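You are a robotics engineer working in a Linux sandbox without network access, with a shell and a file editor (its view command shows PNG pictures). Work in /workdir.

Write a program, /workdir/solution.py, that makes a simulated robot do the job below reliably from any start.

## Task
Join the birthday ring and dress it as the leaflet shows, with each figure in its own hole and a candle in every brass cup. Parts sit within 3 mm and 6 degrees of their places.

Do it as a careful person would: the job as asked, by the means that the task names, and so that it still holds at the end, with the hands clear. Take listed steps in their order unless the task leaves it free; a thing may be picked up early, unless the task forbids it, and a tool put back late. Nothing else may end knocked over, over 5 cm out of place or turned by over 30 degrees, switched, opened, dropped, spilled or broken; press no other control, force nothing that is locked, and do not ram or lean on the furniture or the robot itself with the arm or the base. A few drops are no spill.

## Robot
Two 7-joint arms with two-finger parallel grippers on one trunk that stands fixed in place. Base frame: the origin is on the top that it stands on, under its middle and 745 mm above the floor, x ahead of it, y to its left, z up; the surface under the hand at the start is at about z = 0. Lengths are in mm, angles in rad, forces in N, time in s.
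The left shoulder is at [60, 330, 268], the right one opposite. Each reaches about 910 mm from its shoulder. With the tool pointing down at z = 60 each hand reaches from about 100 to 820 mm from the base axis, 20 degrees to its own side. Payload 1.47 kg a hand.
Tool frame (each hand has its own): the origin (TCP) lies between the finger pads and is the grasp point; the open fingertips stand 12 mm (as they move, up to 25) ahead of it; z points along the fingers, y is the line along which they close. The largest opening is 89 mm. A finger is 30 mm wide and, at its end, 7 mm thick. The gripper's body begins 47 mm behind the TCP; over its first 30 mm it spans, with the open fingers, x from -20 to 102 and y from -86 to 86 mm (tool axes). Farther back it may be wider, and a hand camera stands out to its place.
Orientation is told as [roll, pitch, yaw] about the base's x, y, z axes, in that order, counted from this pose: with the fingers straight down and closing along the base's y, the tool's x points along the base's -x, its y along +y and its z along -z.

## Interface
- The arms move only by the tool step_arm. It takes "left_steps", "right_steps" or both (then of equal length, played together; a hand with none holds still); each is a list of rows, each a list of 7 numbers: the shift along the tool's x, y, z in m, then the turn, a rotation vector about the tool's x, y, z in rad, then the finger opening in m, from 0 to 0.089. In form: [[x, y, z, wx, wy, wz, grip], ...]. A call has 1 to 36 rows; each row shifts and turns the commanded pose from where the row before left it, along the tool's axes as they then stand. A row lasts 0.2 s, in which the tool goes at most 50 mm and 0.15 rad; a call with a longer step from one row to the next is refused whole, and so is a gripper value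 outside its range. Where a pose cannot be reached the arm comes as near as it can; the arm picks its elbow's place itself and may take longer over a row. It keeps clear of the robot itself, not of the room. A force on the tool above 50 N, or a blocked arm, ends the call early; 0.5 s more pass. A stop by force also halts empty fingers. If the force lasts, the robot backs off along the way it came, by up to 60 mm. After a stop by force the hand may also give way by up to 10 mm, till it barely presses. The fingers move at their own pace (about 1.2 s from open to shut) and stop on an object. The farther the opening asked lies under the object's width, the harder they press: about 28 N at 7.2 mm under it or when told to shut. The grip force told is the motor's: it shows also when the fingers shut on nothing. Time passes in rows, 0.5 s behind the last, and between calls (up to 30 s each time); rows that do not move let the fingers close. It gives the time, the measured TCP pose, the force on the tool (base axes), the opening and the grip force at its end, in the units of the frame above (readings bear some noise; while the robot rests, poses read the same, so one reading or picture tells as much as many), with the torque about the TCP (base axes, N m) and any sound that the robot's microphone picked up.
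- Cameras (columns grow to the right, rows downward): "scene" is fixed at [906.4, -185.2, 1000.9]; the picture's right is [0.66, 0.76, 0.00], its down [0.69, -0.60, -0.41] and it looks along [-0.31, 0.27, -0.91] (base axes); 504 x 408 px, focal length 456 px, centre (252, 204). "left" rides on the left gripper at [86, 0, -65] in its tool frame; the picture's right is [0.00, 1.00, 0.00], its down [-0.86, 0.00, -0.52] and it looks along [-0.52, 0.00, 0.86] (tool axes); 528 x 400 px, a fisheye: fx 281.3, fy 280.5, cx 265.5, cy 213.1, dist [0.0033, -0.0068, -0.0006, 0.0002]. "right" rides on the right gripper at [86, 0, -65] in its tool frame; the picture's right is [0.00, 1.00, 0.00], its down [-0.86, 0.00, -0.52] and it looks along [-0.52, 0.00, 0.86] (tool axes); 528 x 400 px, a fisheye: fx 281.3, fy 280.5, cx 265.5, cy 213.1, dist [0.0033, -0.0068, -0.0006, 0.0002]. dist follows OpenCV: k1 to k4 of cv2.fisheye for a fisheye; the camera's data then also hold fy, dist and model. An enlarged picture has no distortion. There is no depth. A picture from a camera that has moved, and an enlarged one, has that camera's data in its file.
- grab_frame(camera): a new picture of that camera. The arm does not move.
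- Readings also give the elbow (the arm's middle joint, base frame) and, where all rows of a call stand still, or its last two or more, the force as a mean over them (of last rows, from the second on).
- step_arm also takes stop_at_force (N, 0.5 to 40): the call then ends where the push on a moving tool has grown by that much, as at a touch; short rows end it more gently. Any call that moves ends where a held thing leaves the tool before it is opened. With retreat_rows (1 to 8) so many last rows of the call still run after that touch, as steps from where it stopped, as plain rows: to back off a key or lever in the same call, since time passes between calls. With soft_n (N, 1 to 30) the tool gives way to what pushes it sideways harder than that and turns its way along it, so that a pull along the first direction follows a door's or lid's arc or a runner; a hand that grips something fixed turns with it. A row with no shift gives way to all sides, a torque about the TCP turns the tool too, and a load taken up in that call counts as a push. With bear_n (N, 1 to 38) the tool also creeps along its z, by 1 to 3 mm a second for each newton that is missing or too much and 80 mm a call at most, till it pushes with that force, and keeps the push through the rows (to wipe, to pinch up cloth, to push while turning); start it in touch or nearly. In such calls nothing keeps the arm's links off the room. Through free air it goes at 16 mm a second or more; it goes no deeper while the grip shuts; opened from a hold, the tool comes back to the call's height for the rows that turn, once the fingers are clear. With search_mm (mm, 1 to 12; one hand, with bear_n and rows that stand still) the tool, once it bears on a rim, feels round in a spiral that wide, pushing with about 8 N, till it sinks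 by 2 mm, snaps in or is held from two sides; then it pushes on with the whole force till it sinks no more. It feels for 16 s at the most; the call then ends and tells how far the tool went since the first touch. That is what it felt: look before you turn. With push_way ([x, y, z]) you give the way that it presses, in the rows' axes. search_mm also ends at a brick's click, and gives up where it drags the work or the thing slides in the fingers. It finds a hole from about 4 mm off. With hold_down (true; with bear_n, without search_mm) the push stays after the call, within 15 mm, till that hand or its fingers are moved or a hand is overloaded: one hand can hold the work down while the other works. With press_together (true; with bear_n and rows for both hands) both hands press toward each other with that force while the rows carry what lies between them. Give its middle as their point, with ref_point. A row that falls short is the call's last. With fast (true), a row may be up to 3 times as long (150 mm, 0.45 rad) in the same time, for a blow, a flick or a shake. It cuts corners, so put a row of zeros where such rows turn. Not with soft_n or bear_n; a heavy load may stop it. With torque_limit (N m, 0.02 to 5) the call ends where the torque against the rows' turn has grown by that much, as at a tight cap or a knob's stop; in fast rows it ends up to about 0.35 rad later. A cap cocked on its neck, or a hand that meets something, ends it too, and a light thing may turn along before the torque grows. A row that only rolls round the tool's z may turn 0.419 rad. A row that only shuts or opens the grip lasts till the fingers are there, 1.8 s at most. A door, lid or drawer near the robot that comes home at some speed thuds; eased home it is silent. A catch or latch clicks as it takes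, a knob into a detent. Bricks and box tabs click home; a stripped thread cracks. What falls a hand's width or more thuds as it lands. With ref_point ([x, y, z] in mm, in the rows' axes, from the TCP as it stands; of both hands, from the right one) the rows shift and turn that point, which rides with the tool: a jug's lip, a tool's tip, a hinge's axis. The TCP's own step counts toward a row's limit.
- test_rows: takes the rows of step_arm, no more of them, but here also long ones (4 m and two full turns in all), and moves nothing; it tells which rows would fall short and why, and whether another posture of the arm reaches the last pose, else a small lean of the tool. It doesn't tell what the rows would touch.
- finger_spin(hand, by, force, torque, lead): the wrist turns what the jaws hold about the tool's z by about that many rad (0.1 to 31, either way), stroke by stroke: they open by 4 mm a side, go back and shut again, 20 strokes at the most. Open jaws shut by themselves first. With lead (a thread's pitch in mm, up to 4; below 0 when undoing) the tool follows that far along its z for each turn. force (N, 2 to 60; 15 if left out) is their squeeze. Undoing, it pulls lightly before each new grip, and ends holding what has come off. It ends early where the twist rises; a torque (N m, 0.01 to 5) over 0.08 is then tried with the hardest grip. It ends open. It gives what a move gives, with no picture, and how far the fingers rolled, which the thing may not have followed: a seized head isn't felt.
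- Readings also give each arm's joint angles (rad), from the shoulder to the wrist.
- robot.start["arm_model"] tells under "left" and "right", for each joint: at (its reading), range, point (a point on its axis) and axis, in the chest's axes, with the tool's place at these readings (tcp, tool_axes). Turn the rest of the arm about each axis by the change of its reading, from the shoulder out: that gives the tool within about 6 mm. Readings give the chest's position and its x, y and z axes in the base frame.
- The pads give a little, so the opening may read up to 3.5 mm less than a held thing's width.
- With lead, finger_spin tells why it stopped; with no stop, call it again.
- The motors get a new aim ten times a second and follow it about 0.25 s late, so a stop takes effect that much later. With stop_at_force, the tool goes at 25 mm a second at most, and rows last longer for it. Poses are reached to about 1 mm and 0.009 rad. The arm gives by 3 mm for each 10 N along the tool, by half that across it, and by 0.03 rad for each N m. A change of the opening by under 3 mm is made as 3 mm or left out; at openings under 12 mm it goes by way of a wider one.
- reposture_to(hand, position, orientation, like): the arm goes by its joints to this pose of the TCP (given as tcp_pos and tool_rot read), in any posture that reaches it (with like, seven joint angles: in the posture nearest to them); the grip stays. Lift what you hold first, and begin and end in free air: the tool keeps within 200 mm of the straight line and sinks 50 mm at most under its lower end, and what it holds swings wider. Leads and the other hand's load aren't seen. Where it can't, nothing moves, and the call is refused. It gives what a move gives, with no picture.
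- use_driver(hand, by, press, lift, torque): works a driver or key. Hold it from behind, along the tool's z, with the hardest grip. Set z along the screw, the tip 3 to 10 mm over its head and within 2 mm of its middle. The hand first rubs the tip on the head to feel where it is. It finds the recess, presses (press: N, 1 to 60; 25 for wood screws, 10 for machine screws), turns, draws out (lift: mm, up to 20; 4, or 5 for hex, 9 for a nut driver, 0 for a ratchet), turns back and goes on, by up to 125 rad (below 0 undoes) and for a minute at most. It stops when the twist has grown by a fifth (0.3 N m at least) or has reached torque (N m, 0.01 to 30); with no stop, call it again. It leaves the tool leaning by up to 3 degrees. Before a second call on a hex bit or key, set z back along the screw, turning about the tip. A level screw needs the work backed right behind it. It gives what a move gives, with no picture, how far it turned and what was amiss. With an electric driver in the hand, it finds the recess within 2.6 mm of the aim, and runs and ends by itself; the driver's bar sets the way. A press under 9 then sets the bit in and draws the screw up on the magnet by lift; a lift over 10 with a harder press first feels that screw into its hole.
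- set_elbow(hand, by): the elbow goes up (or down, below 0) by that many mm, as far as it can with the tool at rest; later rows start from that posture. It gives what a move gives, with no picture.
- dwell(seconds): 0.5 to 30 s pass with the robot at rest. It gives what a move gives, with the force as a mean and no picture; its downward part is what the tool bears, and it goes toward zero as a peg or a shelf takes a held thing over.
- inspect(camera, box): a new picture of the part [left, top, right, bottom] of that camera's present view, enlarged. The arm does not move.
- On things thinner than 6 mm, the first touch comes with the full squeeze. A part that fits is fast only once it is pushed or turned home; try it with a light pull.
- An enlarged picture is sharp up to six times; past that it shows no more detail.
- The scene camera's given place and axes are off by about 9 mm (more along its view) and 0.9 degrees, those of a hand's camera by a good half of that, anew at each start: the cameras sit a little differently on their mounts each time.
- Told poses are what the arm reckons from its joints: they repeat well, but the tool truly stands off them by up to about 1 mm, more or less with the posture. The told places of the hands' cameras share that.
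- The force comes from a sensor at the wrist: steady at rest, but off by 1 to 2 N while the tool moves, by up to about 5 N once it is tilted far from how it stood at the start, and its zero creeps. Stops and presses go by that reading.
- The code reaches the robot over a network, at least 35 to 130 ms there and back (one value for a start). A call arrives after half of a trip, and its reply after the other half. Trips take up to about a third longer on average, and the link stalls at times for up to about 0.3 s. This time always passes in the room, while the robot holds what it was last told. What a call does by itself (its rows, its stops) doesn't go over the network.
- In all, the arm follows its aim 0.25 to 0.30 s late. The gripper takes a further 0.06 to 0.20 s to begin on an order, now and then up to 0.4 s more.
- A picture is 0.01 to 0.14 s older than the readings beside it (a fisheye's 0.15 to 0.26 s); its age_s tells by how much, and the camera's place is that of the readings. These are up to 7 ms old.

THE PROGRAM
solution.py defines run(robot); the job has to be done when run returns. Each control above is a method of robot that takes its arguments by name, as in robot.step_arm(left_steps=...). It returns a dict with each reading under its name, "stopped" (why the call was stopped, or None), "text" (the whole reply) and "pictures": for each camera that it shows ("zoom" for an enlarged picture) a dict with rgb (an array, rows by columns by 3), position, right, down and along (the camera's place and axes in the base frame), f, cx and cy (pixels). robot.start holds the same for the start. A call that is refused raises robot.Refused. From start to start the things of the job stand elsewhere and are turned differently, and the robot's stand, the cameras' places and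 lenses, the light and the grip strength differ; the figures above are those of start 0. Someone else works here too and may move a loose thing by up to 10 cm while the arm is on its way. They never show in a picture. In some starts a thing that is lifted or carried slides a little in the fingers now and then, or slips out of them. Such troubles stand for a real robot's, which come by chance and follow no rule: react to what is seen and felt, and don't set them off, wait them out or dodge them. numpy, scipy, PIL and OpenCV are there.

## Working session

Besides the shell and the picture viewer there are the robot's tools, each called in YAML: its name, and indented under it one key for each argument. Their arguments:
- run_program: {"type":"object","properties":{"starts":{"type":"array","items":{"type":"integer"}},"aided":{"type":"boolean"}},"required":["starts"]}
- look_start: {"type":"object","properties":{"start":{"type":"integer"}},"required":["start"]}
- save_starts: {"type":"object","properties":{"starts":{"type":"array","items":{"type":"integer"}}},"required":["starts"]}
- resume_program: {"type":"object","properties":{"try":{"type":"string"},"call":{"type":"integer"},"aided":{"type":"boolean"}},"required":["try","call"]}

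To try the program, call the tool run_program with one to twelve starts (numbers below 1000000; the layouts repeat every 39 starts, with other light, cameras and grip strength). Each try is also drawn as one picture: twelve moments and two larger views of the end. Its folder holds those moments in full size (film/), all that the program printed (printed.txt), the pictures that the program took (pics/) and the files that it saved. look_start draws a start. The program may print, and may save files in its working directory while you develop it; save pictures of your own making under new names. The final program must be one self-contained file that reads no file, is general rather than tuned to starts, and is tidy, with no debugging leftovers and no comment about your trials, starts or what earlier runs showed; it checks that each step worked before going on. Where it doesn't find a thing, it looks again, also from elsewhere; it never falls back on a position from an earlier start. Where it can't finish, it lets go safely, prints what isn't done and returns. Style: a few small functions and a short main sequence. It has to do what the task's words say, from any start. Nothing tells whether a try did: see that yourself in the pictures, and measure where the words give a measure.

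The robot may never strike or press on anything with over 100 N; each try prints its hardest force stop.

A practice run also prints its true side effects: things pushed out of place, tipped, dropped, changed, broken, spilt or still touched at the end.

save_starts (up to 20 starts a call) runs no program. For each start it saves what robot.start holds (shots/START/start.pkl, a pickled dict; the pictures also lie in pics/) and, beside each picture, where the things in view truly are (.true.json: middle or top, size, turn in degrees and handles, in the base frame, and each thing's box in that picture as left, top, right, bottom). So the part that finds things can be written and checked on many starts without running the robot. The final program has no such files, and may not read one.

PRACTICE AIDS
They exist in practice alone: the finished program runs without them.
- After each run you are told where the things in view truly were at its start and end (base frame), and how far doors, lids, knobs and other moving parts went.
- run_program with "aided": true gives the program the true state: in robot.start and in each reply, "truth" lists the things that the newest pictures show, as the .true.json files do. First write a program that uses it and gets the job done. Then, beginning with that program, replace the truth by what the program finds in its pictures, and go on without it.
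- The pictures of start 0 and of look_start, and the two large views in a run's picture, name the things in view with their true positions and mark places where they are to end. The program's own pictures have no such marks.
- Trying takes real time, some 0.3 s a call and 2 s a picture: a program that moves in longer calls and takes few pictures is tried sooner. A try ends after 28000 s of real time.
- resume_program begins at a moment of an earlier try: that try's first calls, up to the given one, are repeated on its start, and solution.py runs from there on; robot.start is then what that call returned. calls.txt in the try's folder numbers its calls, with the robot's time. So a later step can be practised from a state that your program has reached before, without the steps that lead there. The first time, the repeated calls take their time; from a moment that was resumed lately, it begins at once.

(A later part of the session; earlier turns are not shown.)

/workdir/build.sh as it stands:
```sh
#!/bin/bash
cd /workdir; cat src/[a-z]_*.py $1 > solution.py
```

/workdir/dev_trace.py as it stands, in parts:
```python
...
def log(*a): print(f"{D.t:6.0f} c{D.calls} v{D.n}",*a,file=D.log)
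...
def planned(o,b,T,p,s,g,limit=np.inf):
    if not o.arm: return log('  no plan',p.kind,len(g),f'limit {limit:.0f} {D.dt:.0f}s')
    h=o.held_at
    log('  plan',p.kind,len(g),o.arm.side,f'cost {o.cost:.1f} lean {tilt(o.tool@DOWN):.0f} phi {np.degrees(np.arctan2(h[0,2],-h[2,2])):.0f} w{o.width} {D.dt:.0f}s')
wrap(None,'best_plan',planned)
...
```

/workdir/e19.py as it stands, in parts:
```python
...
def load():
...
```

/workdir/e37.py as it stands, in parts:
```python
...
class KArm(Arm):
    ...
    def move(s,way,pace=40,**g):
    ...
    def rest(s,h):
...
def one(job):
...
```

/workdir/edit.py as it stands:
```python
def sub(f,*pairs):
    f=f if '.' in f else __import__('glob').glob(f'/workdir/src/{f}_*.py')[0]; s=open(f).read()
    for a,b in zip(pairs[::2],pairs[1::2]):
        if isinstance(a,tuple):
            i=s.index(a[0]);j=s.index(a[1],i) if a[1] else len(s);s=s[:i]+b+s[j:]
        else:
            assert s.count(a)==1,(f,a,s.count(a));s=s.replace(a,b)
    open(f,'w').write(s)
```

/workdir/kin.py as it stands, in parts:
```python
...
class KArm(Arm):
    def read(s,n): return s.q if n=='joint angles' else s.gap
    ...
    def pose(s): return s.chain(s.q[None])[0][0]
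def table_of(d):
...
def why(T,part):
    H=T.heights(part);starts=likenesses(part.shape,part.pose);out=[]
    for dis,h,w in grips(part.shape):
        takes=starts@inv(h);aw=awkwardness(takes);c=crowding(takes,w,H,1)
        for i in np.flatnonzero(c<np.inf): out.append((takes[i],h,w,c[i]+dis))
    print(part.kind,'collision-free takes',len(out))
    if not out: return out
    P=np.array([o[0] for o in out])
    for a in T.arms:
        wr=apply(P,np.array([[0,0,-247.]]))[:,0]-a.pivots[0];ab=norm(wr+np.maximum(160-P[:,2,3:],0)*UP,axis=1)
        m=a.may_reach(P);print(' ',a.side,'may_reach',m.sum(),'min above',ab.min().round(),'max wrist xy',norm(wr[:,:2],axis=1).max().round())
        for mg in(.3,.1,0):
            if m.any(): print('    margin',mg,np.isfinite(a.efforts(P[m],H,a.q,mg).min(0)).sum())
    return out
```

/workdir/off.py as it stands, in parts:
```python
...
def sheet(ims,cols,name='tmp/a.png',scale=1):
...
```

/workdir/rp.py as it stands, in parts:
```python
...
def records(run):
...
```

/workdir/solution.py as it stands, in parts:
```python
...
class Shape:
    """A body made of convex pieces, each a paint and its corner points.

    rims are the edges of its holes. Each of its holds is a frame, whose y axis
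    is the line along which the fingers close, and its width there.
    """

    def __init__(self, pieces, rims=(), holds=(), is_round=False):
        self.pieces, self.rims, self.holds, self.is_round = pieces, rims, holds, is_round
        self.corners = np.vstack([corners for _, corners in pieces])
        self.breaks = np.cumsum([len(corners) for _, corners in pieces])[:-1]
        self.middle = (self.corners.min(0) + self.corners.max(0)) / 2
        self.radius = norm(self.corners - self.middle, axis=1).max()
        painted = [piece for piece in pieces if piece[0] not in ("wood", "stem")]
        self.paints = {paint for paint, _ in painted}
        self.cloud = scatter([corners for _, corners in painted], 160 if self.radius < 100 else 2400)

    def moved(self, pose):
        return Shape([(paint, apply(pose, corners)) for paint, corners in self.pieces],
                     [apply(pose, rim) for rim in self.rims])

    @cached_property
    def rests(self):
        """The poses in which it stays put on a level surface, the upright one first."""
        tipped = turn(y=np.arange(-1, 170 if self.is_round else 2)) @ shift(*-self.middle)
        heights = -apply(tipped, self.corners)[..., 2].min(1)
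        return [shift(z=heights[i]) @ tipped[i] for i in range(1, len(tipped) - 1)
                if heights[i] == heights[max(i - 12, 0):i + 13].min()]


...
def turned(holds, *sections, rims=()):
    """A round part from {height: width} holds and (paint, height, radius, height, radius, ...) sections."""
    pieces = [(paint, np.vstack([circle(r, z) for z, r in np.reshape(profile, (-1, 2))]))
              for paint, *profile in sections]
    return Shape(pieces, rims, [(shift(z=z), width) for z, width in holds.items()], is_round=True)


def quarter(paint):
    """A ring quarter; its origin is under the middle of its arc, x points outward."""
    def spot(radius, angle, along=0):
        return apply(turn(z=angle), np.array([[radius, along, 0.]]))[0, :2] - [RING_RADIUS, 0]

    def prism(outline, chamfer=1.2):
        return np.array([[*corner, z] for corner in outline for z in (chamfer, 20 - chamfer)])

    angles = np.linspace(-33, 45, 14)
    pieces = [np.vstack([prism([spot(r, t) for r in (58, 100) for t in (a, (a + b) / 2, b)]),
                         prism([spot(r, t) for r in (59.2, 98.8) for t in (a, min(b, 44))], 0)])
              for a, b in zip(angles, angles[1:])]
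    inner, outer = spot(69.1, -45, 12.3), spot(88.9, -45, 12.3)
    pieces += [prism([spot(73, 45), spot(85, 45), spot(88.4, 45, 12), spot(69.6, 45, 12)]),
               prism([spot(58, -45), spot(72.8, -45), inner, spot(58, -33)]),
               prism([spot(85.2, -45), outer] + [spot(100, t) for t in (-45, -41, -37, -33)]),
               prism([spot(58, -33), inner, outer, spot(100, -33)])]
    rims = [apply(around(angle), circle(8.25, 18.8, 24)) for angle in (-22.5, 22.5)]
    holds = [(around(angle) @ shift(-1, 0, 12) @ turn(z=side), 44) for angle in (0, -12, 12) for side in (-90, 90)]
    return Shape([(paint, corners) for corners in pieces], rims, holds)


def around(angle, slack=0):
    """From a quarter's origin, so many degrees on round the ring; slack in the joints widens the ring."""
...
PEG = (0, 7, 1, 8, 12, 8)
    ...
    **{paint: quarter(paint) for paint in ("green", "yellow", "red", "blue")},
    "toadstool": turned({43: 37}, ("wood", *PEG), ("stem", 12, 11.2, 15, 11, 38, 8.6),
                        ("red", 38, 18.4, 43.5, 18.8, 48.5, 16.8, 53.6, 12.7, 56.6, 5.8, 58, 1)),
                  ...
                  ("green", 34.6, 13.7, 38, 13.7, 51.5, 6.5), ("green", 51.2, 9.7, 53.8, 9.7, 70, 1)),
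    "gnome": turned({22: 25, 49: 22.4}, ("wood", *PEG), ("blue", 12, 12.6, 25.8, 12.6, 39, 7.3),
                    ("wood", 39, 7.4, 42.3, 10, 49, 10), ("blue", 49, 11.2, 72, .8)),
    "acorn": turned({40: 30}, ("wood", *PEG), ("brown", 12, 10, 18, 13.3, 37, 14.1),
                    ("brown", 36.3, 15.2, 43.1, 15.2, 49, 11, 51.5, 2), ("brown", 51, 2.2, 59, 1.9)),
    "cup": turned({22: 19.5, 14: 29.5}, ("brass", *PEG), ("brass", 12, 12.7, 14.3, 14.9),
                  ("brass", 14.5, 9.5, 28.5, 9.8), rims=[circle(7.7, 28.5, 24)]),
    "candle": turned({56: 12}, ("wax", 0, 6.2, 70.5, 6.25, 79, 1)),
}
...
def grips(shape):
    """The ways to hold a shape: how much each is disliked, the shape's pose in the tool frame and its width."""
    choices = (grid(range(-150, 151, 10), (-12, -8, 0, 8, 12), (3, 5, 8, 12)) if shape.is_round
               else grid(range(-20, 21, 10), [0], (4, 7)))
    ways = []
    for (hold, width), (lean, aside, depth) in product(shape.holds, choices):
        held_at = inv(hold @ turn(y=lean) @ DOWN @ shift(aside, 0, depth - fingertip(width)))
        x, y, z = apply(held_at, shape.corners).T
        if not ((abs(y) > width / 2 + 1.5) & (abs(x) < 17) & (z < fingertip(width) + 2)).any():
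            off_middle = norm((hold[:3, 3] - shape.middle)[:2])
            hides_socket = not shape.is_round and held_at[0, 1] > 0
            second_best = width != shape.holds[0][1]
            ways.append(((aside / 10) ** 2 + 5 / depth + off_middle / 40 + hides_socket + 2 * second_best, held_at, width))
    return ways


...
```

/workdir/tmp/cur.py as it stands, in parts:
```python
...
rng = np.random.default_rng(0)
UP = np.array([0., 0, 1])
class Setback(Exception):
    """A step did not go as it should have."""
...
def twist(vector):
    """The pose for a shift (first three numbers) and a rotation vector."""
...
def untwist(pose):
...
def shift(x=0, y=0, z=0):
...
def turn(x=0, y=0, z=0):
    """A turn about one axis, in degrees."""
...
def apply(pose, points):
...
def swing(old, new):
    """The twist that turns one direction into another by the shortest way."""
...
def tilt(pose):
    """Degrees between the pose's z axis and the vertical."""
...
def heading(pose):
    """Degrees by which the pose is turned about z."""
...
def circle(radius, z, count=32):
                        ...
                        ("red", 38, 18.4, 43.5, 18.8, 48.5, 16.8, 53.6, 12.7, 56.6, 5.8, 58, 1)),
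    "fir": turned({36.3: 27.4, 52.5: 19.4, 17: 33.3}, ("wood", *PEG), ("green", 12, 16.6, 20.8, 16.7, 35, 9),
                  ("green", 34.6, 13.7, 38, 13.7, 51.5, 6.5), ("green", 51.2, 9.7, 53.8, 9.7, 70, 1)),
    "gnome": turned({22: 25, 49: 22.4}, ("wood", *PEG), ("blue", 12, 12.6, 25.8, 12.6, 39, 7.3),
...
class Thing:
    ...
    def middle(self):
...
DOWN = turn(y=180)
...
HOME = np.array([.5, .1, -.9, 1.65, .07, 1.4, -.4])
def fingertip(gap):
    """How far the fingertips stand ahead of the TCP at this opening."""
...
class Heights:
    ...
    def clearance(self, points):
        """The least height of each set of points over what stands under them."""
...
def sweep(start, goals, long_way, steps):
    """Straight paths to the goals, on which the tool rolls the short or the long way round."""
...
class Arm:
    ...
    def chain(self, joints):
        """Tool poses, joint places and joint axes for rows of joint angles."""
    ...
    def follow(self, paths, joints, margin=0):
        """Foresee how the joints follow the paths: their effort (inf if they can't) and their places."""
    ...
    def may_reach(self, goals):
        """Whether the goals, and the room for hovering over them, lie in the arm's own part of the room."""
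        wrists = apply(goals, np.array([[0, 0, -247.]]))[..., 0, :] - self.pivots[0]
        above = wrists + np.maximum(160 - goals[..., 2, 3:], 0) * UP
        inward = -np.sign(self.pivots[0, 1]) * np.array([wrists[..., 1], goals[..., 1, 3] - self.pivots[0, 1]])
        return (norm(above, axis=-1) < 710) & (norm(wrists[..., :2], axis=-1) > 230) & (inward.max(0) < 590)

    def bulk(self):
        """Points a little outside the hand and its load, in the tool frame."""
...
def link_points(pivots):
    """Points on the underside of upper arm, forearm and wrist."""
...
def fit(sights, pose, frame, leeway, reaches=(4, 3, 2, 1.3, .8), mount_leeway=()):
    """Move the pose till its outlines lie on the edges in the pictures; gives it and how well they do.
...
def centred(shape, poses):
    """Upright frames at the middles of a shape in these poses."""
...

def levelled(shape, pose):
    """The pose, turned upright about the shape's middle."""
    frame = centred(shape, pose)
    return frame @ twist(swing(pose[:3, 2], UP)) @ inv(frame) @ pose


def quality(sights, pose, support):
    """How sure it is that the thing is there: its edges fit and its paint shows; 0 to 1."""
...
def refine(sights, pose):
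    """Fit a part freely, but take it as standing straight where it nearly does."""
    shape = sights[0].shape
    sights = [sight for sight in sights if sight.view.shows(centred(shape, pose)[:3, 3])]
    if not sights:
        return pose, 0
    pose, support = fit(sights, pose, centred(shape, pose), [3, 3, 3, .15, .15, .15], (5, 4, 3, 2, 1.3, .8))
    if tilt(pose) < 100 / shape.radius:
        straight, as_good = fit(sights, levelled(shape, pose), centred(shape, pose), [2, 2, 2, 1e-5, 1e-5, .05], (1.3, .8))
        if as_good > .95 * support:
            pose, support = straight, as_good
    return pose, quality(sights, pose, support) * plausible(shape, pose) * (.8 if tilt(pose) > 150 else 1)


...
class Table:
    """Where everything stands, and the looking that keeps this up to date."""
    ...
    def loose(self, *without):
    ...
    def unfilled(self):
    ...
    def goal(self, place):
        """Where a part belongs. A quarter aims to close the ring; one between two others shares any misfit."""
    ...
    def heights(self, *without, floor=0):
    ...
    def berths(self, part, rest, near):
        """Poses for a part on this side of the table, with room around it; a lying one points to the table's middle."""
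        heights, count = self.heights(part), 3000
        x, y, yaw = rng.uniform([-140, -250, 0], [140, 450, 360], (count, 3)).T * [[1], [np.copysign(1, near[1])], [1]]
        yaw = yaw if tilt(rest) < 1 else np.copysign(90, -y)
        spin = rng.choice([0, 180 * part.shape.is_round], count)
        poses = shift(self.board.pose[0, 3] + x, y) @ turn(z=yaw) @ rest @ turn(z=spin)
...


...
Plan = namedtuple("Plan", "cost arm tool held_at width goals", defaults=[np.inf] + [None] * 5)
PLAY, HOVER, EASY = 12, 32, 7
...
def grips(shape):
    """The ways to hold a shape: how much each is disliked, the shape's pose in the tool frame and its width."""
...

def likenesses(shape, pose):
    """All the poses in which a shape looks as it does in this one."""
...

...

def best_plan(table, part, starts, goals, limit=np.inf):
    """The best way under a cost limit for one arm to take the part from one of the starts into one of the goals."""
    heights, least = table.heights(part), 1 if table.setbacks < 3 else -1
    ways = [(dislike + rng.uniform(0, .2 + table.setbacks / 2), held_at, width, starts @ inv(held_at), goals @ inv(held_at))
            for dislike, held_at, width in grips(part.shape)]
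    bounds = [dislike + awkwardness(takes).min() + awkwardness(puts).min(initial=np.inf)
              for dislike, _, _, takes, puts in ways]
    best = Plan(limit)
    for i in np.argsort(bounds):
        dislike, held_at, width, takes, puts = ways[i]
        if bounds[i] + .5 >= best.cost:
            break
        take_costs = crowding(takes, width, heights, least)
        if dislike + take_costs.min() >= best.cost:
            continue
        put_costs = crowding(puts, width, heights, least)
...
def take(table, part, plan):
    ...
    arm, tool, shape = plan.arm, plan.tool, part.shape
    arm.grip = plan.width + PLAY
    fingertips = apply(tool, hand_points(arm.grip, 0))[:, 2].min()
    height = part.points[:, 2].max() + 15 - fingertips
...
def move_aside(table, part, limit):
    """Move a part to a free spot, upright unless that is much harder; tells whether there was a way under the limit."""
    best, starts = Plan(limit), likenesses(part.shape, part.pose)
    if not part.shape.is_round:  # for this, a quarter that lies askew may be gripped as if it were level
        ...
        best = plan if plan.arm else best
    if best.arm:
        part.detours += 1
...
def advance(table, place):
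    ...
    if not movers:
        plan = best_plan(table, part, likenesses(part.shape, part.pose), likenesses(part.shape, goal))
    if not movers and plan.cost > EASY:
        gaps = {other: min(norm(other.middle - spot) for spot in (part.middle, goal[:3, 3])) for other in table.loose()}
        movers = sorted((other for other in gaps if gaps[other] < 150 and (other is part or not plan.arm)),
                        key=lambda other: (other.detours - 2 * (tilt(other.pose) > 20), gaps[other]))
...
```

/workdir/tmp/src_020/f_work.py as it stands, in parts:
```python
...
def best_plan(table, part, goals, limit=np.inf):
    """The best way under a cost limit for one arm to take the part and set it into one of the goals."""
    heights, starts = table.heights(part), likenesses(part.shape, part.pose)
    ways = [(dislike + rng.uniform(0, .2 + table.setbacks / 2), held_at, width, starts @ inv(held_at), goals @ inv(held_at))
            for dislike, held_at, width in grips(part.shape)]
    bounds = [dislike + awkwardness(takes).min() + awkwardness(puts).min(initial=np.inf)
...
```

View /workdir/tmp/a.png

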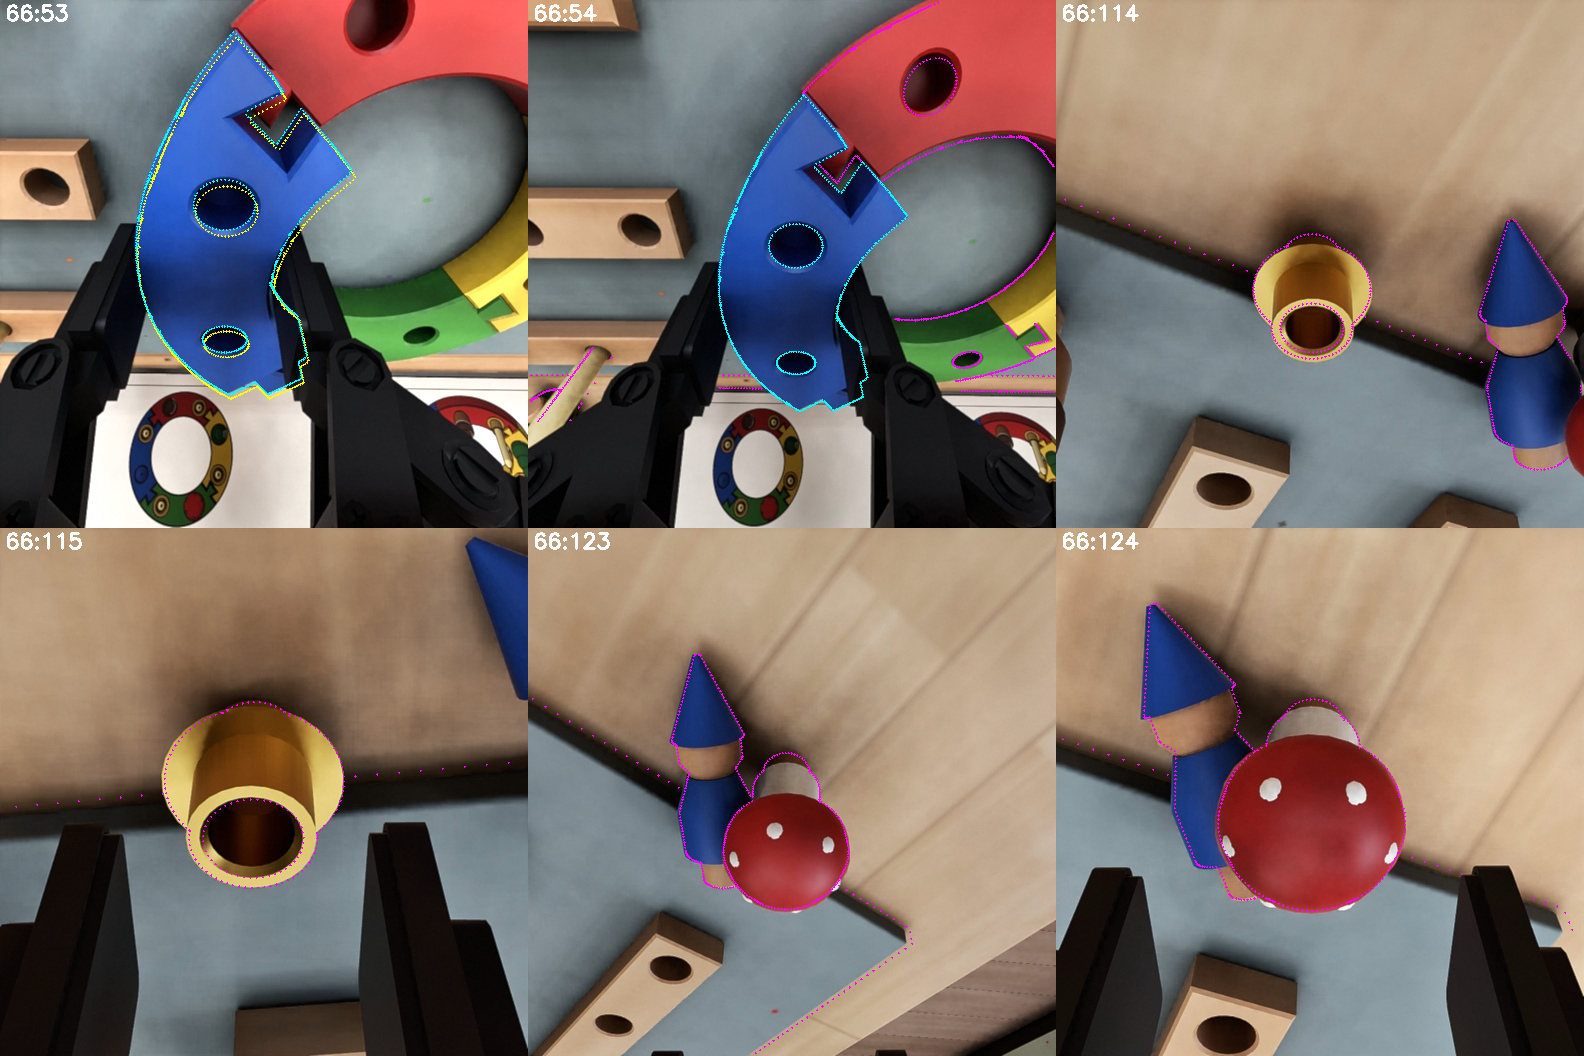

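```bash
cd /workdir && export OMP_NUM_THREADS=1; python3 - <<'E'
from edit import sub
sub('b',('    def travel(self','    def rest(self'),'''    def route(self, goal, heights, margin):
        """A way up as far as needed to pass over everything, across, and down to the goal, if the joints can follow one."""
        start = self.pose
        paths = sweep(start, np.array([goal, goal]), np.arange(2), 96)
        links = link_points(self.follow(paths, self.joints)[1][1:].reshape(-1, 7, 3))
        lack = np.maximum(10 - heights.clearance(apply(paths, self.bulk())), -heights.clearance(links).reshape(-1, 2))
        paths[..., 2, 3] = np.maximum(paths[..., 2, 3], (paths[..., 2, 3] + lack).max(0))
        whole = np.r_[np.linspace(start, paths[0], 5), paths[::2], np.linspace(paths[-1], goal, 5)]
        efforts = self.follow(whole, self.joints, margin)[0]
        if efforts.min() == np.inf:
            return None
        path = paths[:, efforts.argmin()]
        rows = (norm(untwist(inv(path[0]) @ path[1]).reshape(2, 3), axis=1) / [40, .12]).max() * 96
        rise, *across = path[np.rint(np.linspace(0, 96, int(rows) + 2)).astype(int)]
        return [rise] * (1 + (rise[2, 3] > start[2, 3] + 5)) + across + [across[-1], goal]

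    def travel(self, goal, heights):
        """Go to the goal, by way of home if the joints would end near their limits otherwise."""
        way = self.route(goal, heights, margin=.15)
        if not way:
            self.rest(heights)
            way = self.route(goal, heights, margin=0)
        stopped = self.move(way, pace=43) if way else "there is no way"
        if stopped:
            raise Setback(f"the {self.side} hand did not get there: {stopped}")

''','def efforts(self, goals, heights, joints, margin=.3):','def efforts(self, goals, heights, joints):',
'self.follow(paths, joints, margin)\n        return np.where(heights','self.follow(paths, joints, margin=.3)\n        return np.where(heights')
E
(timeout 3000 python3 e37.py 0 3 > tmp/e37.txt 2>&1 &) ; sleep 570; cat tmp/e37.txt | cut -c1-260
```

```text
ok 0/0 31s via2 m-fir0@519,32>0L:1(0,0)
ok 1/0 32s via1 m-cup63@408,395>0L:7(13,50)
ok 2/0 29s via0 m-cup0@486,-111>0L:1(0,0)
ok 3/0 26s via1 
ok 4/0 45s via1 m-fir0@489,-256>0R:1(0,0) m-gno112@733,166>93L:4(2,17) gno93@593,375L:11(53,40)
ok 5/0 26s via1 
ok 6/0 29s via0 m-cup0@498,34>0L:1(0,0)
FAIL 7/0 33s via1 m-fir100@625,89>100L:2(0,0) m-cup63@745,131>0L:10(16,70) SHORT[-1.   2.8  1.9  3.1  3.3 -1.3 -1.3] !!the left hand did not get there: it fell short !!no camera gets a view of the spot !!no camera gets a view of the spot !!no camera gets a vie
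ok 8/0 29s via0 m-cup0@565,-18>0R:1(0,0)
ok 9/0 27s via0 
ok 10/0 40s via1 m-fir0@547,88>0L:1(0,0) m-red0@685,-17>0R:2(0,0) m-cup63@646,384>0L:6(13,50)
ok 11/0 32s via0 m-fir0@440,131>0L:1(0,0)
ok 12/0 27s via1 
ok 13/0 29s via1 fir51@290,52L:8(1,50)
ok 14/0 30s via0 m-cup0@614,21>0L:1(0,0)
ok 15/0 31s via0 m-red0@707,-92>0R:1(0,0)
ok 16/0 25s via0 
ok 17/0 40s via1 m-cup63@746,237>0L:12(26,60) gno94@552,427L:12(24,70)
ok 18/0 26s via1 m-fir0@495,21>0L:1(0,0)
ok 19/0 35s via2 m-cup110@711,-31>63R:10(10,57) cup63@628,-190R:8(13,50)
ok 20/0 45s via0 m-cup111@763,-145>63R:7(41,7) cup63@666,-282R:8(53,10) m-cup107@687,250>63L:5(7,37) fir73@587,25L:8(13,60) gno94@528,270L:11(34,60)
ok 21/0 28s via0 m-blu0@591,-27>0R:1(0,0)
ok 22/0 40s via0 m-fir100@618,7>100R:2(0,0) !!there is no way to set the yellow down m-fir100@682,-208>100R:1(0,0) fir100@679,-223L:12(60,40)
ok 23/0 28s via0 m-cup0@538,-53>0R:1(0,0)
ok 24/0 26s via0 
ok 25/0 33s via2 m-cup107@597,302>63L:7(7,37) cup63@465,361L:8(3,60)
ok 26/0 34s via1 m-fir0@481,60>0L:1(0,0) m-gno70@396,160>93R:2(20,3) gno93@589,-250L:11(33,60)
ok 27/0 38s via1 m-gno60@563,416>0L:5(30,30) m-fir100@361,335>100L:5(10,10) fir100@693,85R:10(50,50)
ok 28/0 25s via0 
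ok 29/0 33s via0 m-cup63@696,-170>0R:9(7,70)
ok 30/0 27s via0 m-cup0@467,14>0L:1(0,0)
ok 31/0 23s via1 
ok 32/0 27s via0 m-blu0@633,-54>0R:1(0,0) fir56@333,-202L:7(26,30)
ok 33/0 33s via0 m-red0@706,14>0R:3(10,10) m-fir100@351,358>100L:2(10,10) fir100@687,82R:10(50,50)
ok 34/0 33s via1 m-fir0@403,-159>0L:1(0,0) m-cup0@442,7>0L:1(0,0)
```

```bash
cd /workdir && export OMP_NUM_THREADS=1; cat > e39.py <<'E'
import e37
from e37 import *
om=KArm.move;og=KArm.goto;L=[]
def goto(s,p): og(s,p);L.append(s.q.round(2).tolist())
def move(s,way,**k):
    L.clear();o=om(s,way,**k)
    if o:
        for l in L[:40]: print(l)
        raise SystemExit
KArm.goto=goto;KArm.move=move
one((7,0))
E
python3 e39.py
```

```text
[1.45, 0.02, -1.53, 2.35, 0.02, 0.79, 1.21]
[-1.01, 2.83, 1.91, 3.06, 3.29, -1.27, -1.33]
```

```bash
cd /workdir && export OMP_NUM_THREADS=1; python3 - <<'E'
from kin import *
import re
a=Table(NoBot).arms[0]
def sv(q):
    tool,piv,ax=a.chain(np.array(q,float));J=np.concatenate([np.cross(ax,tool[:,None,:3,3]-piv)/300,ax],2);return np.linalg.svd(J,compute_uv=False)[:,-1],np.linalg.det(J.swapaxes(1,2)@J)
print(sv([[1.45, 0.02, -1.53, 2.35, 0.02, 0.79, 1.21],HOME,[1.45, 0.15, -1.53, 2.35, 0.02, 0.79, 1.21],[1.45, 0.02, -1.3, 2.35, 0.02, 0.79, 1.21],[.3,1,0,.75,0,1.3,0],[.3,1,0,.45,0,1.3,0]]))
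Q=[eval(m) for f in glob.glob('runs/020_*/log.txt') for m in re.findall(r'lean \d+ (\[.*\])',open(f).read())]
s,d=sv(Q);print(len(Q),np.percentile(s,(0,5,25,50,100)),np.percentile(d,(0,5,25,50,100)));print(np.array(Q)[np.argsort(d)[:5]])
E
sed -n '36,$p' tmp/e37.txt | cut -c1-260
```

```text
(array([0.01948313, 0.24794318, 0.08665353, 0.10623329, 0.11298688,
       0.01697897]), array([0.00576598, 2.62231248, 0.11401712, 0.17127726, 1.64542503,
       0.03210061]))
142 [0.10882199 0.24267658 0.32222049 0.36149337 0.43977813] [0.83330459 1.96486723 3.7635624  5.57530047 8.73479239]
[[ 1.6  0.2 -1.   2.3  0.2  0.7  1.4]
 [ 0.7  1.2 -0.4  0.7  0.4  2.2 -0. ]
 [ 0.9  0.1 -0.4  2.4  0.1  0.6 -2.5]
 [ 0.8  0.1 -0.2  2.4  0.1  0.6 -2.5]
 [ 1.2  0.1 -0.6  2.3  0.1  0.7  0.7]]
ok 35/0 26s via0 gno70@573,199L:8(32,40)
ok 36/0 24s via0 
ok 37/0 46s via1 m-fir0@581,27>0L:1(0,0) m-cup0@485,-48>0L:1(0,0) cup63@434,334L:10(7,70)
ok 38/0 52s via0 m-cup0@488,52>0L:1(0,0) gno94@473,430L:12(34,60)
FAIL 0/1 28s via0 m-fir0@519,32>0L:1(0,0) m-can0@420,94>0L:1(0,0) !!there is no way to take the cup !!there is no way to take the cup !!there is no way to take the cup !!there is no way to take the cup
```

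```bash
cd /workdir && export OMP_NUM_THREADS=1; python3 - <<'E'
from edit import sub
sub('b','''            effort += np.where((beyond & (abs(step) > .01)).any(1), np.inf, abs(step).max(1))
''','''            stuck = (beyond & (abs(step) > .01)).any(1) | (np.linalg.det(square) < .15)
            effort += np.where(stuck, np.inf, abs(step).max(1))
''')
E
cat > e40.py <<'E'
"""e40.py s_seed:kind ... look at failed worlds"""
from kin import *
ims=[]
for a in sys.argv[1:]:
    w,k=a.split(':');T=table_of(pickle.load(open(f'tmp/w_{w}.pkl','rb')));pl=T.unfilled()[0];g=T.goal(pl)
    part=min((p for p in T.loose() if p.kind==pl.kind),key=lambda p:norm(p.middle-g[:3,3]))
    print(w,pl.kind,pl.quarter,part.middle.round(),tilt(part.pose).round(),part.pose[:3,2].round(2),'board',T.board.pose[:2,3].round())
    o=why(T,part)
    if o: print(sorted((round(float(c),1),int(tilt(t@DOWN)),int(np.degrees(np.arctan2(h[0,2],-h[2,2]))),w) for t,h,w,c in o)[:8])
    H=T.heights();im=cv2.applyColorMap(np.uint8(np.sqrt(H.top.clip(0,100)/100)*255),cv2.COLORMAP_JET)
    x,y=int(part.middle[0]+100),int(part.middle[1]+800);cv2.circle(im,(x,y),45,(255,255,255),1);ims.append(im[y-150:y+150,x-150:x+150,::-1])
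sheet(ims,4)
E
sleep 500; sed -n '41,$p' tmp/e37.txt | cut -c1-260
```

```text
ok 1/1 36s via0 m-cup110@510,136>63R:7(40,7) cup63@408,395L:7(63,0) m-aco84@403,331>84L:8(16,6)
ok 2/1 44s via0 m-cup110@497,33>63L:7(40,7) m-gno93@638,511>93L:1(3,3) gno93@647,-18L:12(23,70)
ok 3/1 30s via0 m-cup110@657,272>63L:13(14,47) fir100@633,68L:10(50,50)
FAIL 4/1 21s via0 m-fir0@489,-256>0R:1(0,0) m-can0@470,-6>0R:1(0,0) m-cup0@676,-60>0R:1(0,0) m-can0@470,48>0L:1(0,0) !!there is no way to take the blue !!there is no way to take the blue !!there is no way to take the blue !!there is no way to take the blue
ok 5/1 39s via0 m-cup110@596,152>63L:12(17,57) cup63@691,75L:8(3,60) m-fir100@625,-109>100R:3(0,0) fir100@683,-90L:11(50,50)
ok 6/1 34s via0 m-cup0@498,34>0L:1(0,0) m-gno93@543,145>93L:6(16,7) gno93@645,10R:11(53,40)
ok 7/1 44s via0 m-fir0@656,98>0L:1(0,0) m-cup63@745,131>0L:10(16,70) can90@669,95L:12(40,50)
ok 8/1 32s via1 m-cup0@565,-18>0R:1(0,0) can90@562,-262R:12(40,50)
ok 9/1 27s via0 
ok 10/1 77s via0 m-fir0@547,88>0R:1(0,0) m-red0@685,-17>0R:3(0,0) m-can0@470,144>0L:1(0,0) !!there is no way to take the cup !!there is no way to take the cup !!there is no way to take the cup m-cup110@578,15>63L:16(18,37) cup63@697,53R:8(53,10) m-cup63@646,38
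FAIL 11/1 26s via0 m-fir0@440,131>0L:1(0,0) m-can0@370,194>0L:1(0,0) m-toa0@415,255>0L:1(0,0) m-can0@370,248>0L:1(0,0) m-can0@577,129>0L:1(0,0) !!there is no way to take the blue !!there is no way to take the blue !!there is no way to take the blue !!there is 
ok 12/1 26s via0 
ok 13/1 27s via0 fir51@290,52L:8(1,50)
ok 14/1 123s via0 m-cup0@614,21>0L:1(0,0) m-gno0@607,169>0L:1(0,0) m-gno0@678,31>0L:1(0,0) m-gno0@676,20>0L:1(0,0) m-gno0@502,-208>0R:1(0,0) m-gno0@505,-242>0R:1(0,0) m-gno0@485,-259>0R:1(0,0) m-gno0@504,-204>0R:1(0,0) m-gno0@544,-216>0R:1(0,0) m-gno0@556,-237
ok 15/1 41s via0 m-red0@707,-92>0R:1(0,0) !!there is no way to set the yellow down m-cup110@713,-21>63R:11(33,17)
ok 16/1 28s via1 m-cup110@617,118>63L:8(40,7)
FAIL 17/1 31s via0 m-can0@470,144>0L:1(0,0) m-fir0@658,66>0L:1(0,0) m-fir0@679,85>0L:1(0,0) m-fir0@681,59>0L:1(0,0) m-fir0@675,73>0L:1(0,0) m-fir0@679,82>0L:1(0,0) m-fir0@683,89>0L:1(0,0) !!there is no way to take the blue !!there is no way to take the blue !!
FAIL 18/1 65s via1 m-fir0@495,21>0L:1(0,0) m-cup110@448,427>63L:6(10,37) cup63@390,393L:8(13,50) aco84@565,286L:10(20,70) !!there is no way to take the candle !!there is no way to take the candle !!there is no way to take the candle !!there is no way to take t
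FAIL 19/1 39s via0 m-can0@420,94>0L:1(0,0) m-cup7@535,158>0L:2(7,0) m-can0@420,148>0L:1(0,0) m-cup0@628,33>0L:1(0,0) m-cup0@636,44>0L:1(0,0) m-cup0@633,15>0L:1(0,0) m-cup0@637,-26>0L:1(0,0) m-cup0@635,29>0L:1(0,0) m-cup0@641,-45>0R:1(0,0) !!there is no way to 
ok 20/1 93s via0 m-cup111@763,-145>110R:4(9,10) m-cup110@693,-167>63R:6(10,37) cup63@688,-215R:8(13,50) m-fir73@587,25>0L:8(35,40) m-can0@470,-6>0R:1(0,0) !!there is no way to take the cup !!there is no way to take the cup !!there is no way to take the cup m-c
ok 21/1 36s via1 m-blu0@591,-27>0R:1(0,0) m-cup110@449,-30>63L:6(10,37) m-fir100@410,291>100L:8(15,0) fir100@582,-49L:10(50,50)
ok 22/1 48s via0 m-fir100@618,7>0R:9(60,40) m-can0@470,94>0L:1(0,0) m-can0@470,148>0L:1(0,0) !!there is no way to take the blue !!there is no way to take the blue !!there is no way to take the blue blu0@556,-15R:12(10,10) m-cup63@679,303>63L:5(3,3)
ok 23/1 33s via0 m-cup0@538,-53>0L:1(0,0) m-can90@354,200>90L:3(0,0) can90@659,427L:10(20,70)
ok 24/1 35s via0 m-gno0@652,192>0L:1(0,0) m-cup110@643,154>63L:6(10,37) cup63@651,45R:7(63,0)
```

```bash
cd /workdir && export OMP_NUM_THREADS=1; sed -i 's/a.efforts(P\[m\],H,a.q,mg)/a.efforts(P[m],H,a.q)/; s/for mg in(.3,.1,0)/for mg in(.3,)/' kin.py; python3 e40.py 0_1: 4_1: 10_1: 11_1: 17_1: 18_1: 19_1: 22_1: ; grep "^ok 14/1" tmp/e37.txt
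```

```text
0_1 cup green [468. -27.  23.] 110.0 [-0.66 -0.67 -0.34] board [525. -50.]
cup collision-free takes 0
4_1 blue red [547. -93.  19.] 0.0 [0. 0. 1.] board [ 575. -150.]
blue collision-free takes 0
10_1 cup green [578.  15.  23.] 110.0 [-0.02 -0.94 -0.34] board [575.   0.]
cup collision-free takes 0
11_1 blue red [428.  97.  19.] 0.0 [0. 0. 1.] board [475.  50.]
blue collision-free takes 0
17_1 blue red [515.  62.  19.] 0.0 [0. 0. 1.] board [575.   0.]
blue collision-free takes 0
18_1 candle blue [232. 255.   6.] 90.0 [0.11 0.99 0.  ] board [525. -50.]
candle collision-free takes 30
  left may_reach 2 min above 222.0 max wrist xy 259.0
    margin 0.3 0
  right may_reach 2 min above 603.0 max wrist xy 851.0
    margin 0.3 0
[(2.1, 0, 89, 12), (2.7, 0, -90, 12), (2.7, 0, 89, 12), (2.7, 0, 89, 12), (3.5, 0, -90, 12), (3.5, 0, 89, 12), (3.5, 0, 89, 12), (3.8, 10, -80, 12)]
19_1 blue red [512.   2.  19.] 0.0 [0. 0. 1.] board [525. -50.]
blue collision-free takes 0
22_1 blue red [556. -15.  19.] 0.0 [0. 0. 1.] board [575. -50.]
blue collision-free takes 0
ok 14/1 123s via0 m-cup0@614,21>0L:1(0,0) m-gno0@607,169>0L:1(0,0) m-gno0@678,31>0L:1(0,0) m-gno0@676,20>0L:1(0,0) m-gno0@502,-208>0R:1(0,0) m-gno0@505,-242>0R:1(0,0) m-gno0@485,-259>0R:1(0,0) m-gno0@504,-204>0R:1(0,0) m-gno0@544,-216>0R:1(0,0) m-gno0@556,-237>0R:1(0,0) m-gno0@543,-221>0R:1(0,0) m-gno0@568,-256>0R:1(0,0) m-gno0@558,-252>0R:1(0,0) m-gno0@544,-224>0R:1(0,0) !!there is no way to take the cup !!there is no way to take the cup !!there is no way to take the cup m-cup110@683,147>110L:19(32,30) m-cup110@698,53>63R:8(40,7) cup63@634,-249L:7(53,10)
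```

View /workdir/tmp/a.png

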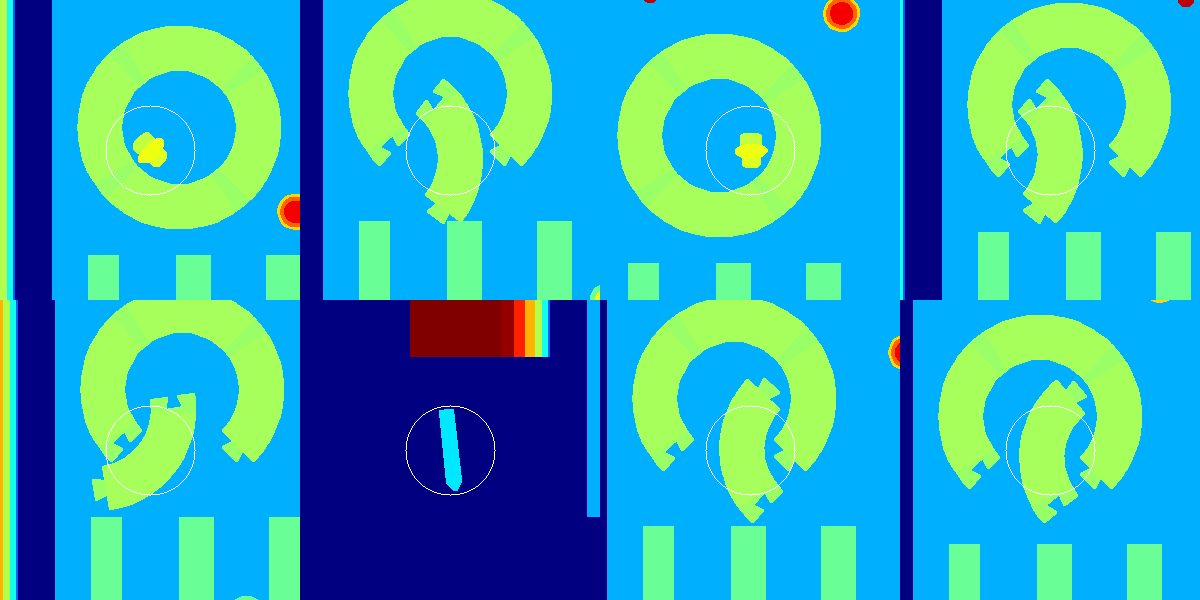

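```bash
cd /workdir && export OMP_NUM_THREADS=1; pkill -f e37.py; sed -n '65,$p' tmp/e37.txt | grep '!!' | cut -c1-200; python3 - <<'E'
from edit import sub
sub('d','''def levelled(shape, pose):
    """The pose, turned upright about the shape's middle."""
    frame = centred(shape, pose)
    return frame @ twist(swing(pose[:3, 2], UP)) @ inv(frame) @ pose


''','',
'''        straight, as_good = fit(sights, levelled(shape, pose), centred(shape, pose), [2, 2, 2, 1e-5, 1e-5, .05], (1.3, .8))
''','''        frame = centred(shape, pose)
        straight = frame @ twist(swing(pose[:3, 2], UP)) @ inv(frame) @ pose
        straight, as_good = fit(sights, straight, frame, [2, 2, 2, 1e-5, 1e-5, .05], (1.3, .8))
''')
sub('b','self.follow(paths, joints, margin=.3)','self.follow(paths, joints, margin=.2 if self.load else .3)',
'''        return (norm(above, axis=-1) < 710) & (norm(wrists[..., :2], axis=-1) > 230) & (inward.max(0) < 590)''',
'''        excess = [norm(above, axis=-1) - 705, 230 - norm(wrists[..., :2], axis=-1), inward.max(0) - 580]
        return np.max(excess, 0) < (10 if self.load else 0)''',
'self.route(goal, heights, margin=.15)','self.route(goal, heights, margin=.12)')
sub('e','yaw = yaw if tilt(rest) < 1 else np.copysign(90, -y)','yaw = np.copysign(90, -y) if part.shape.is_round and tilt(rest) > 1 else yaw')
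sub('f','def best_plan(table, part, starts, goals, limit=np.inf):','def best_plan(table, part, holds, goals, limit=np.inf):',
'''for one arm to take the part from one of the starts into one of the goals."""''','''for one arm to take the part by one of the holds and set it into one of the goals."""''',
'''    heights, least = table.heights(part), 1 if table.setbacks < 3 else -1
''','''    heights, starts = table.heights(part), likenesses(part.shape, part.pose)
    least = 1 if table.setbacks < 3 else -1
''','for dislike, held_at, width in grips(part.shape)]','for dislike, held_at, width in holds]',
'''def likenesses(''','''def pinches(part):
    """Ways to pinch a part from above just as it lies, told like grips, and the pose in which to set it down."""
    pose, ways = likenesses(part.shape, part.pose)[0], []
    points = apply(pose, np.r_[part.shape.corners, part.shape.cloud])
    for spot, (yaw, lean, depth) in zip(rng.choice(points, 600), rng.uniform([0, -25, 1], [360, 25, 7], (600, 3))):
        tips = shift(*spot[:2], part.middle[2] - depth) @ turn(z=yaw) @ turn(y=lean) @ DOWN
        x, y, z = apply(inv(tips), points).T
        between = y[(abs(x) < 17) & (z < 2)]
        if len(between) > 10 and (width := np.ptp(between)) < 60:
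            tips = tips @ shift(y=between.min() + width / 2)
            dislike = (width + norm(tips[:3, 3] - part.middle)) / 10 + 3 / depth
            ways.append((dislike, shift(z=fingertip(width)) @ inv(tips) @ pose, width))
    return ways, turn(z=-heading(pose)) @ shift(*-part.middle[:2], 2 - points[:, 2].min()) @ pose


def likenesses(''',
('    best, starts = Plan(limit)','    if best.arm:'),'''    best = Plan(limit)
    options = [(grips(part.shape), rest, 11 * (tilt(rest) > 1)) for rest in part.shape.rests]
    if table.setbacks:
        options.append((*pinches(part), 25))
    for holds, rest, penalty in options:
        plan = best_plan(table, part, holds, table.berths(part, rest, part.middle), best.cost - penalty)
        best = plan if plan.arm else best
''',
'likenesses(part.shape, part.pose), likenesses(part.shape, goal))','grips(part.shape), likenesses(part.shape, goal))',
'''if gaps[other] < 150 and (other is part or not plan.arm)),''','''if other is part or not plan.arm and gaps[other] < 150 - 40 * other.detours),''',
'    arm.grip = plan.width + PLAY\n','    arm.grip = round(plan.width + PLAY)\n')
E
cat > e41.py <<'E'
from kin import *
W=[]
for s,k in ((43,'red'),):
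    R=records(f'020_start{s}');n=max(n for n,d in R.items() if 'locate' in d['why']);T=table_of(R[n]);W.append((s,T,T.quarters['red']))
for w in '0_1 4_1 10_1 11_1 17_1 18_1 19_1 22_1 14_1 20_1'.split():
    T=table_of(pickle.load(open(f'tmp/w_{w}.pkl','rb')));pl=T.unfilled()[0];g=T.goal(pl)
    W.append((w,T,min((p for p in T.loose() if p.kind==pl.kind),key=lambda p:norm(p.middle-g[:3,3]))))
for s,T,part in W:
    def tk(T,p,pl): print(s,p.kind,pl.arm.side,round(pl.cost,1),'lean',tilt(pl.tool@DOWN).round(),'slant',pl.tool[2,1].round(2),'w',round(pl.width,1),'off',((pl.tool@shift(z=fingertip(pl.width)))[:3,3]-p.middle).round(),'goal tilt',tilt(pl.goals[0]).round(),end=' ')
    cur.take=tk;cur.set_down=lambda *a:0;T.setbacks=1
    t0=time.time();print(s,move_aside(T,part,np.inf),round(time.time()-t0))
E
python3 e41.py
```

```text
ok 26/1 43s via2 m-fir0@481,60>0L:1(0,0) !!there is no way to set the yellow down m-cup110@585,-60>63R:7(10,37) m-gno70@396,160>0R:13(0,70)
43 red right 7.0 lean 0.0 slant 0.0 w 47.9 off [ 7.  2. -6.] goal tilt 19.0 43 True 5
0_1 cup right 8.1 lean 5.0 slant -0.0 w 32.7 off [ 7. -6. -2.] goal tilt 110.0 0_1 True 3
4_1 blue right 8.8 lean 7.0 slant 0.0 w 45.5 off [ 6. 25. -4.] goal tilt 0.0 4_1 True 1
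10_1 cup left 7.5 lean 11.0 slant 0.0 w 33.1 off [-9. -5. -4.] goal tilt 110.0 10_1 True 3
11_1 blue left 10.4 lean 4.0 slant -0.0 w 45.9 off [ 2. 32. -5.] goal tilt 0.0 11_1 True 1
17_1 blue right 12.7 lean 4.0 slant 0.0 w 29.6 off [ 34. -60.  -7.] goal tilt 0.0 17_1 True 1
18_1 False 7
19_1 blue left 12.3 lean 0.0 slant -0.0 w 55.0 off [ 1. 52. -2.] goal tilt 0.0 19_1 True 1
22_1 blue right 11.8 lean 2.0 slant -0.0 w 44.2 off [-10.  56.  -4.] goal tilt 0.0 22_1 True 1
14_1 cup left 6.1 lean 5.0 slant 0.0 w 32.7 off [ 4. -1. -5.] goal tilt 110.0 14_1 True 4
20_1 acorn left 8.5 lean 18.0 slant -0.16 w 41.7 off [ 12. -11.  -0.] goal tilt 84.0 20_1 True 2
```

```bash
cd /workdir && export OMP_NUM_THREADS=1; python3 - <<'E'
from edit import sub
sub('a','''is the line along which the fingers close, and its width there.''','''is the line along which the fingers close, the width there and how much it is disliked.''',
'''from {height: width} holds and''','''from (height, width, dislike) holds and''',
'[(shift(z=z), width) for z, width in holds.items()]','[(shift(z=z), *hold) for z, *hold in holds]',
'''    holds = [(around(angle) @ shift(-1, 0, 12) @ turn(z=side), 44) for angle in (0, -12, 12) for side in (-90, 90)]
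''','''    holds = [(around(angle) @ shift(-1, 0, 12) @ turn(z=side), 44, abs(angle) / 40 + hides_socket)
             for angle in (0, -12, 12) for side, hides_socket in ((90, 0), (-90, 1))]
''','turned({43: 37},','turned([(43, 37, 0)],',
'''turned({36.3: 27.4, 52.5: 19.4, 17: 33.3}, ("wood", *PEG), ("green", 12, 16.6, 20.8, 16.7, 35, 9),
''','''turned([(17, 33.3, 0), (36.3, 27.4, .7), (52.5, 19.4, 2)],
                  ("wood", *PEG), ("green", 12, 16.6, 20.8, 16.7, 35, 9),
''','turned({22: 25, 49: 22.4},','turned([(22, 25, 0), (49, 22.4, 2)],','turned({40: 30},','turned([(40, 30, 0)],','turned({22: 19.5, 14: 29.5},','turned([(22, 19.5, 0), (14, 29.5, 2)],','turned({56: 12},','turned([(56, 12, 0)],')
sub('f','for (hold, width), (lean','for (hold, width, dislike), (lean',
('            off_middle = ','    return ways\n'),'''            ways.append((dislike + (aside / 10) ** 2 + 5 / depth, held_at, width))
''')
sub('dev_trace.py',"w{o.width} ","w{o.width:.1f} d{(inv(h)@shift(z=fingertip(o.width)))[:3,3].round()} ")
E
python3 e41.py | head -2; ./build.sh dev_trace.py; python3 -c "import ast;ast.parse(open('solution.py').read())"; (timeout 4000 python3 e37.py 1 4 > tmp/e37.txt 2>&1 &)
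```

```text
43 red right 7.0 lean 0.0 slant 0.0 w 47.9 off [ 7.  2. -6.] goal tilt 19.0 43 True 5
0_1 cup right 8.1 lean 5.0 slant -0.0 w 32.7 off [ 7. -6. -2.] goal tilt 110.0 0_1 True 3
```

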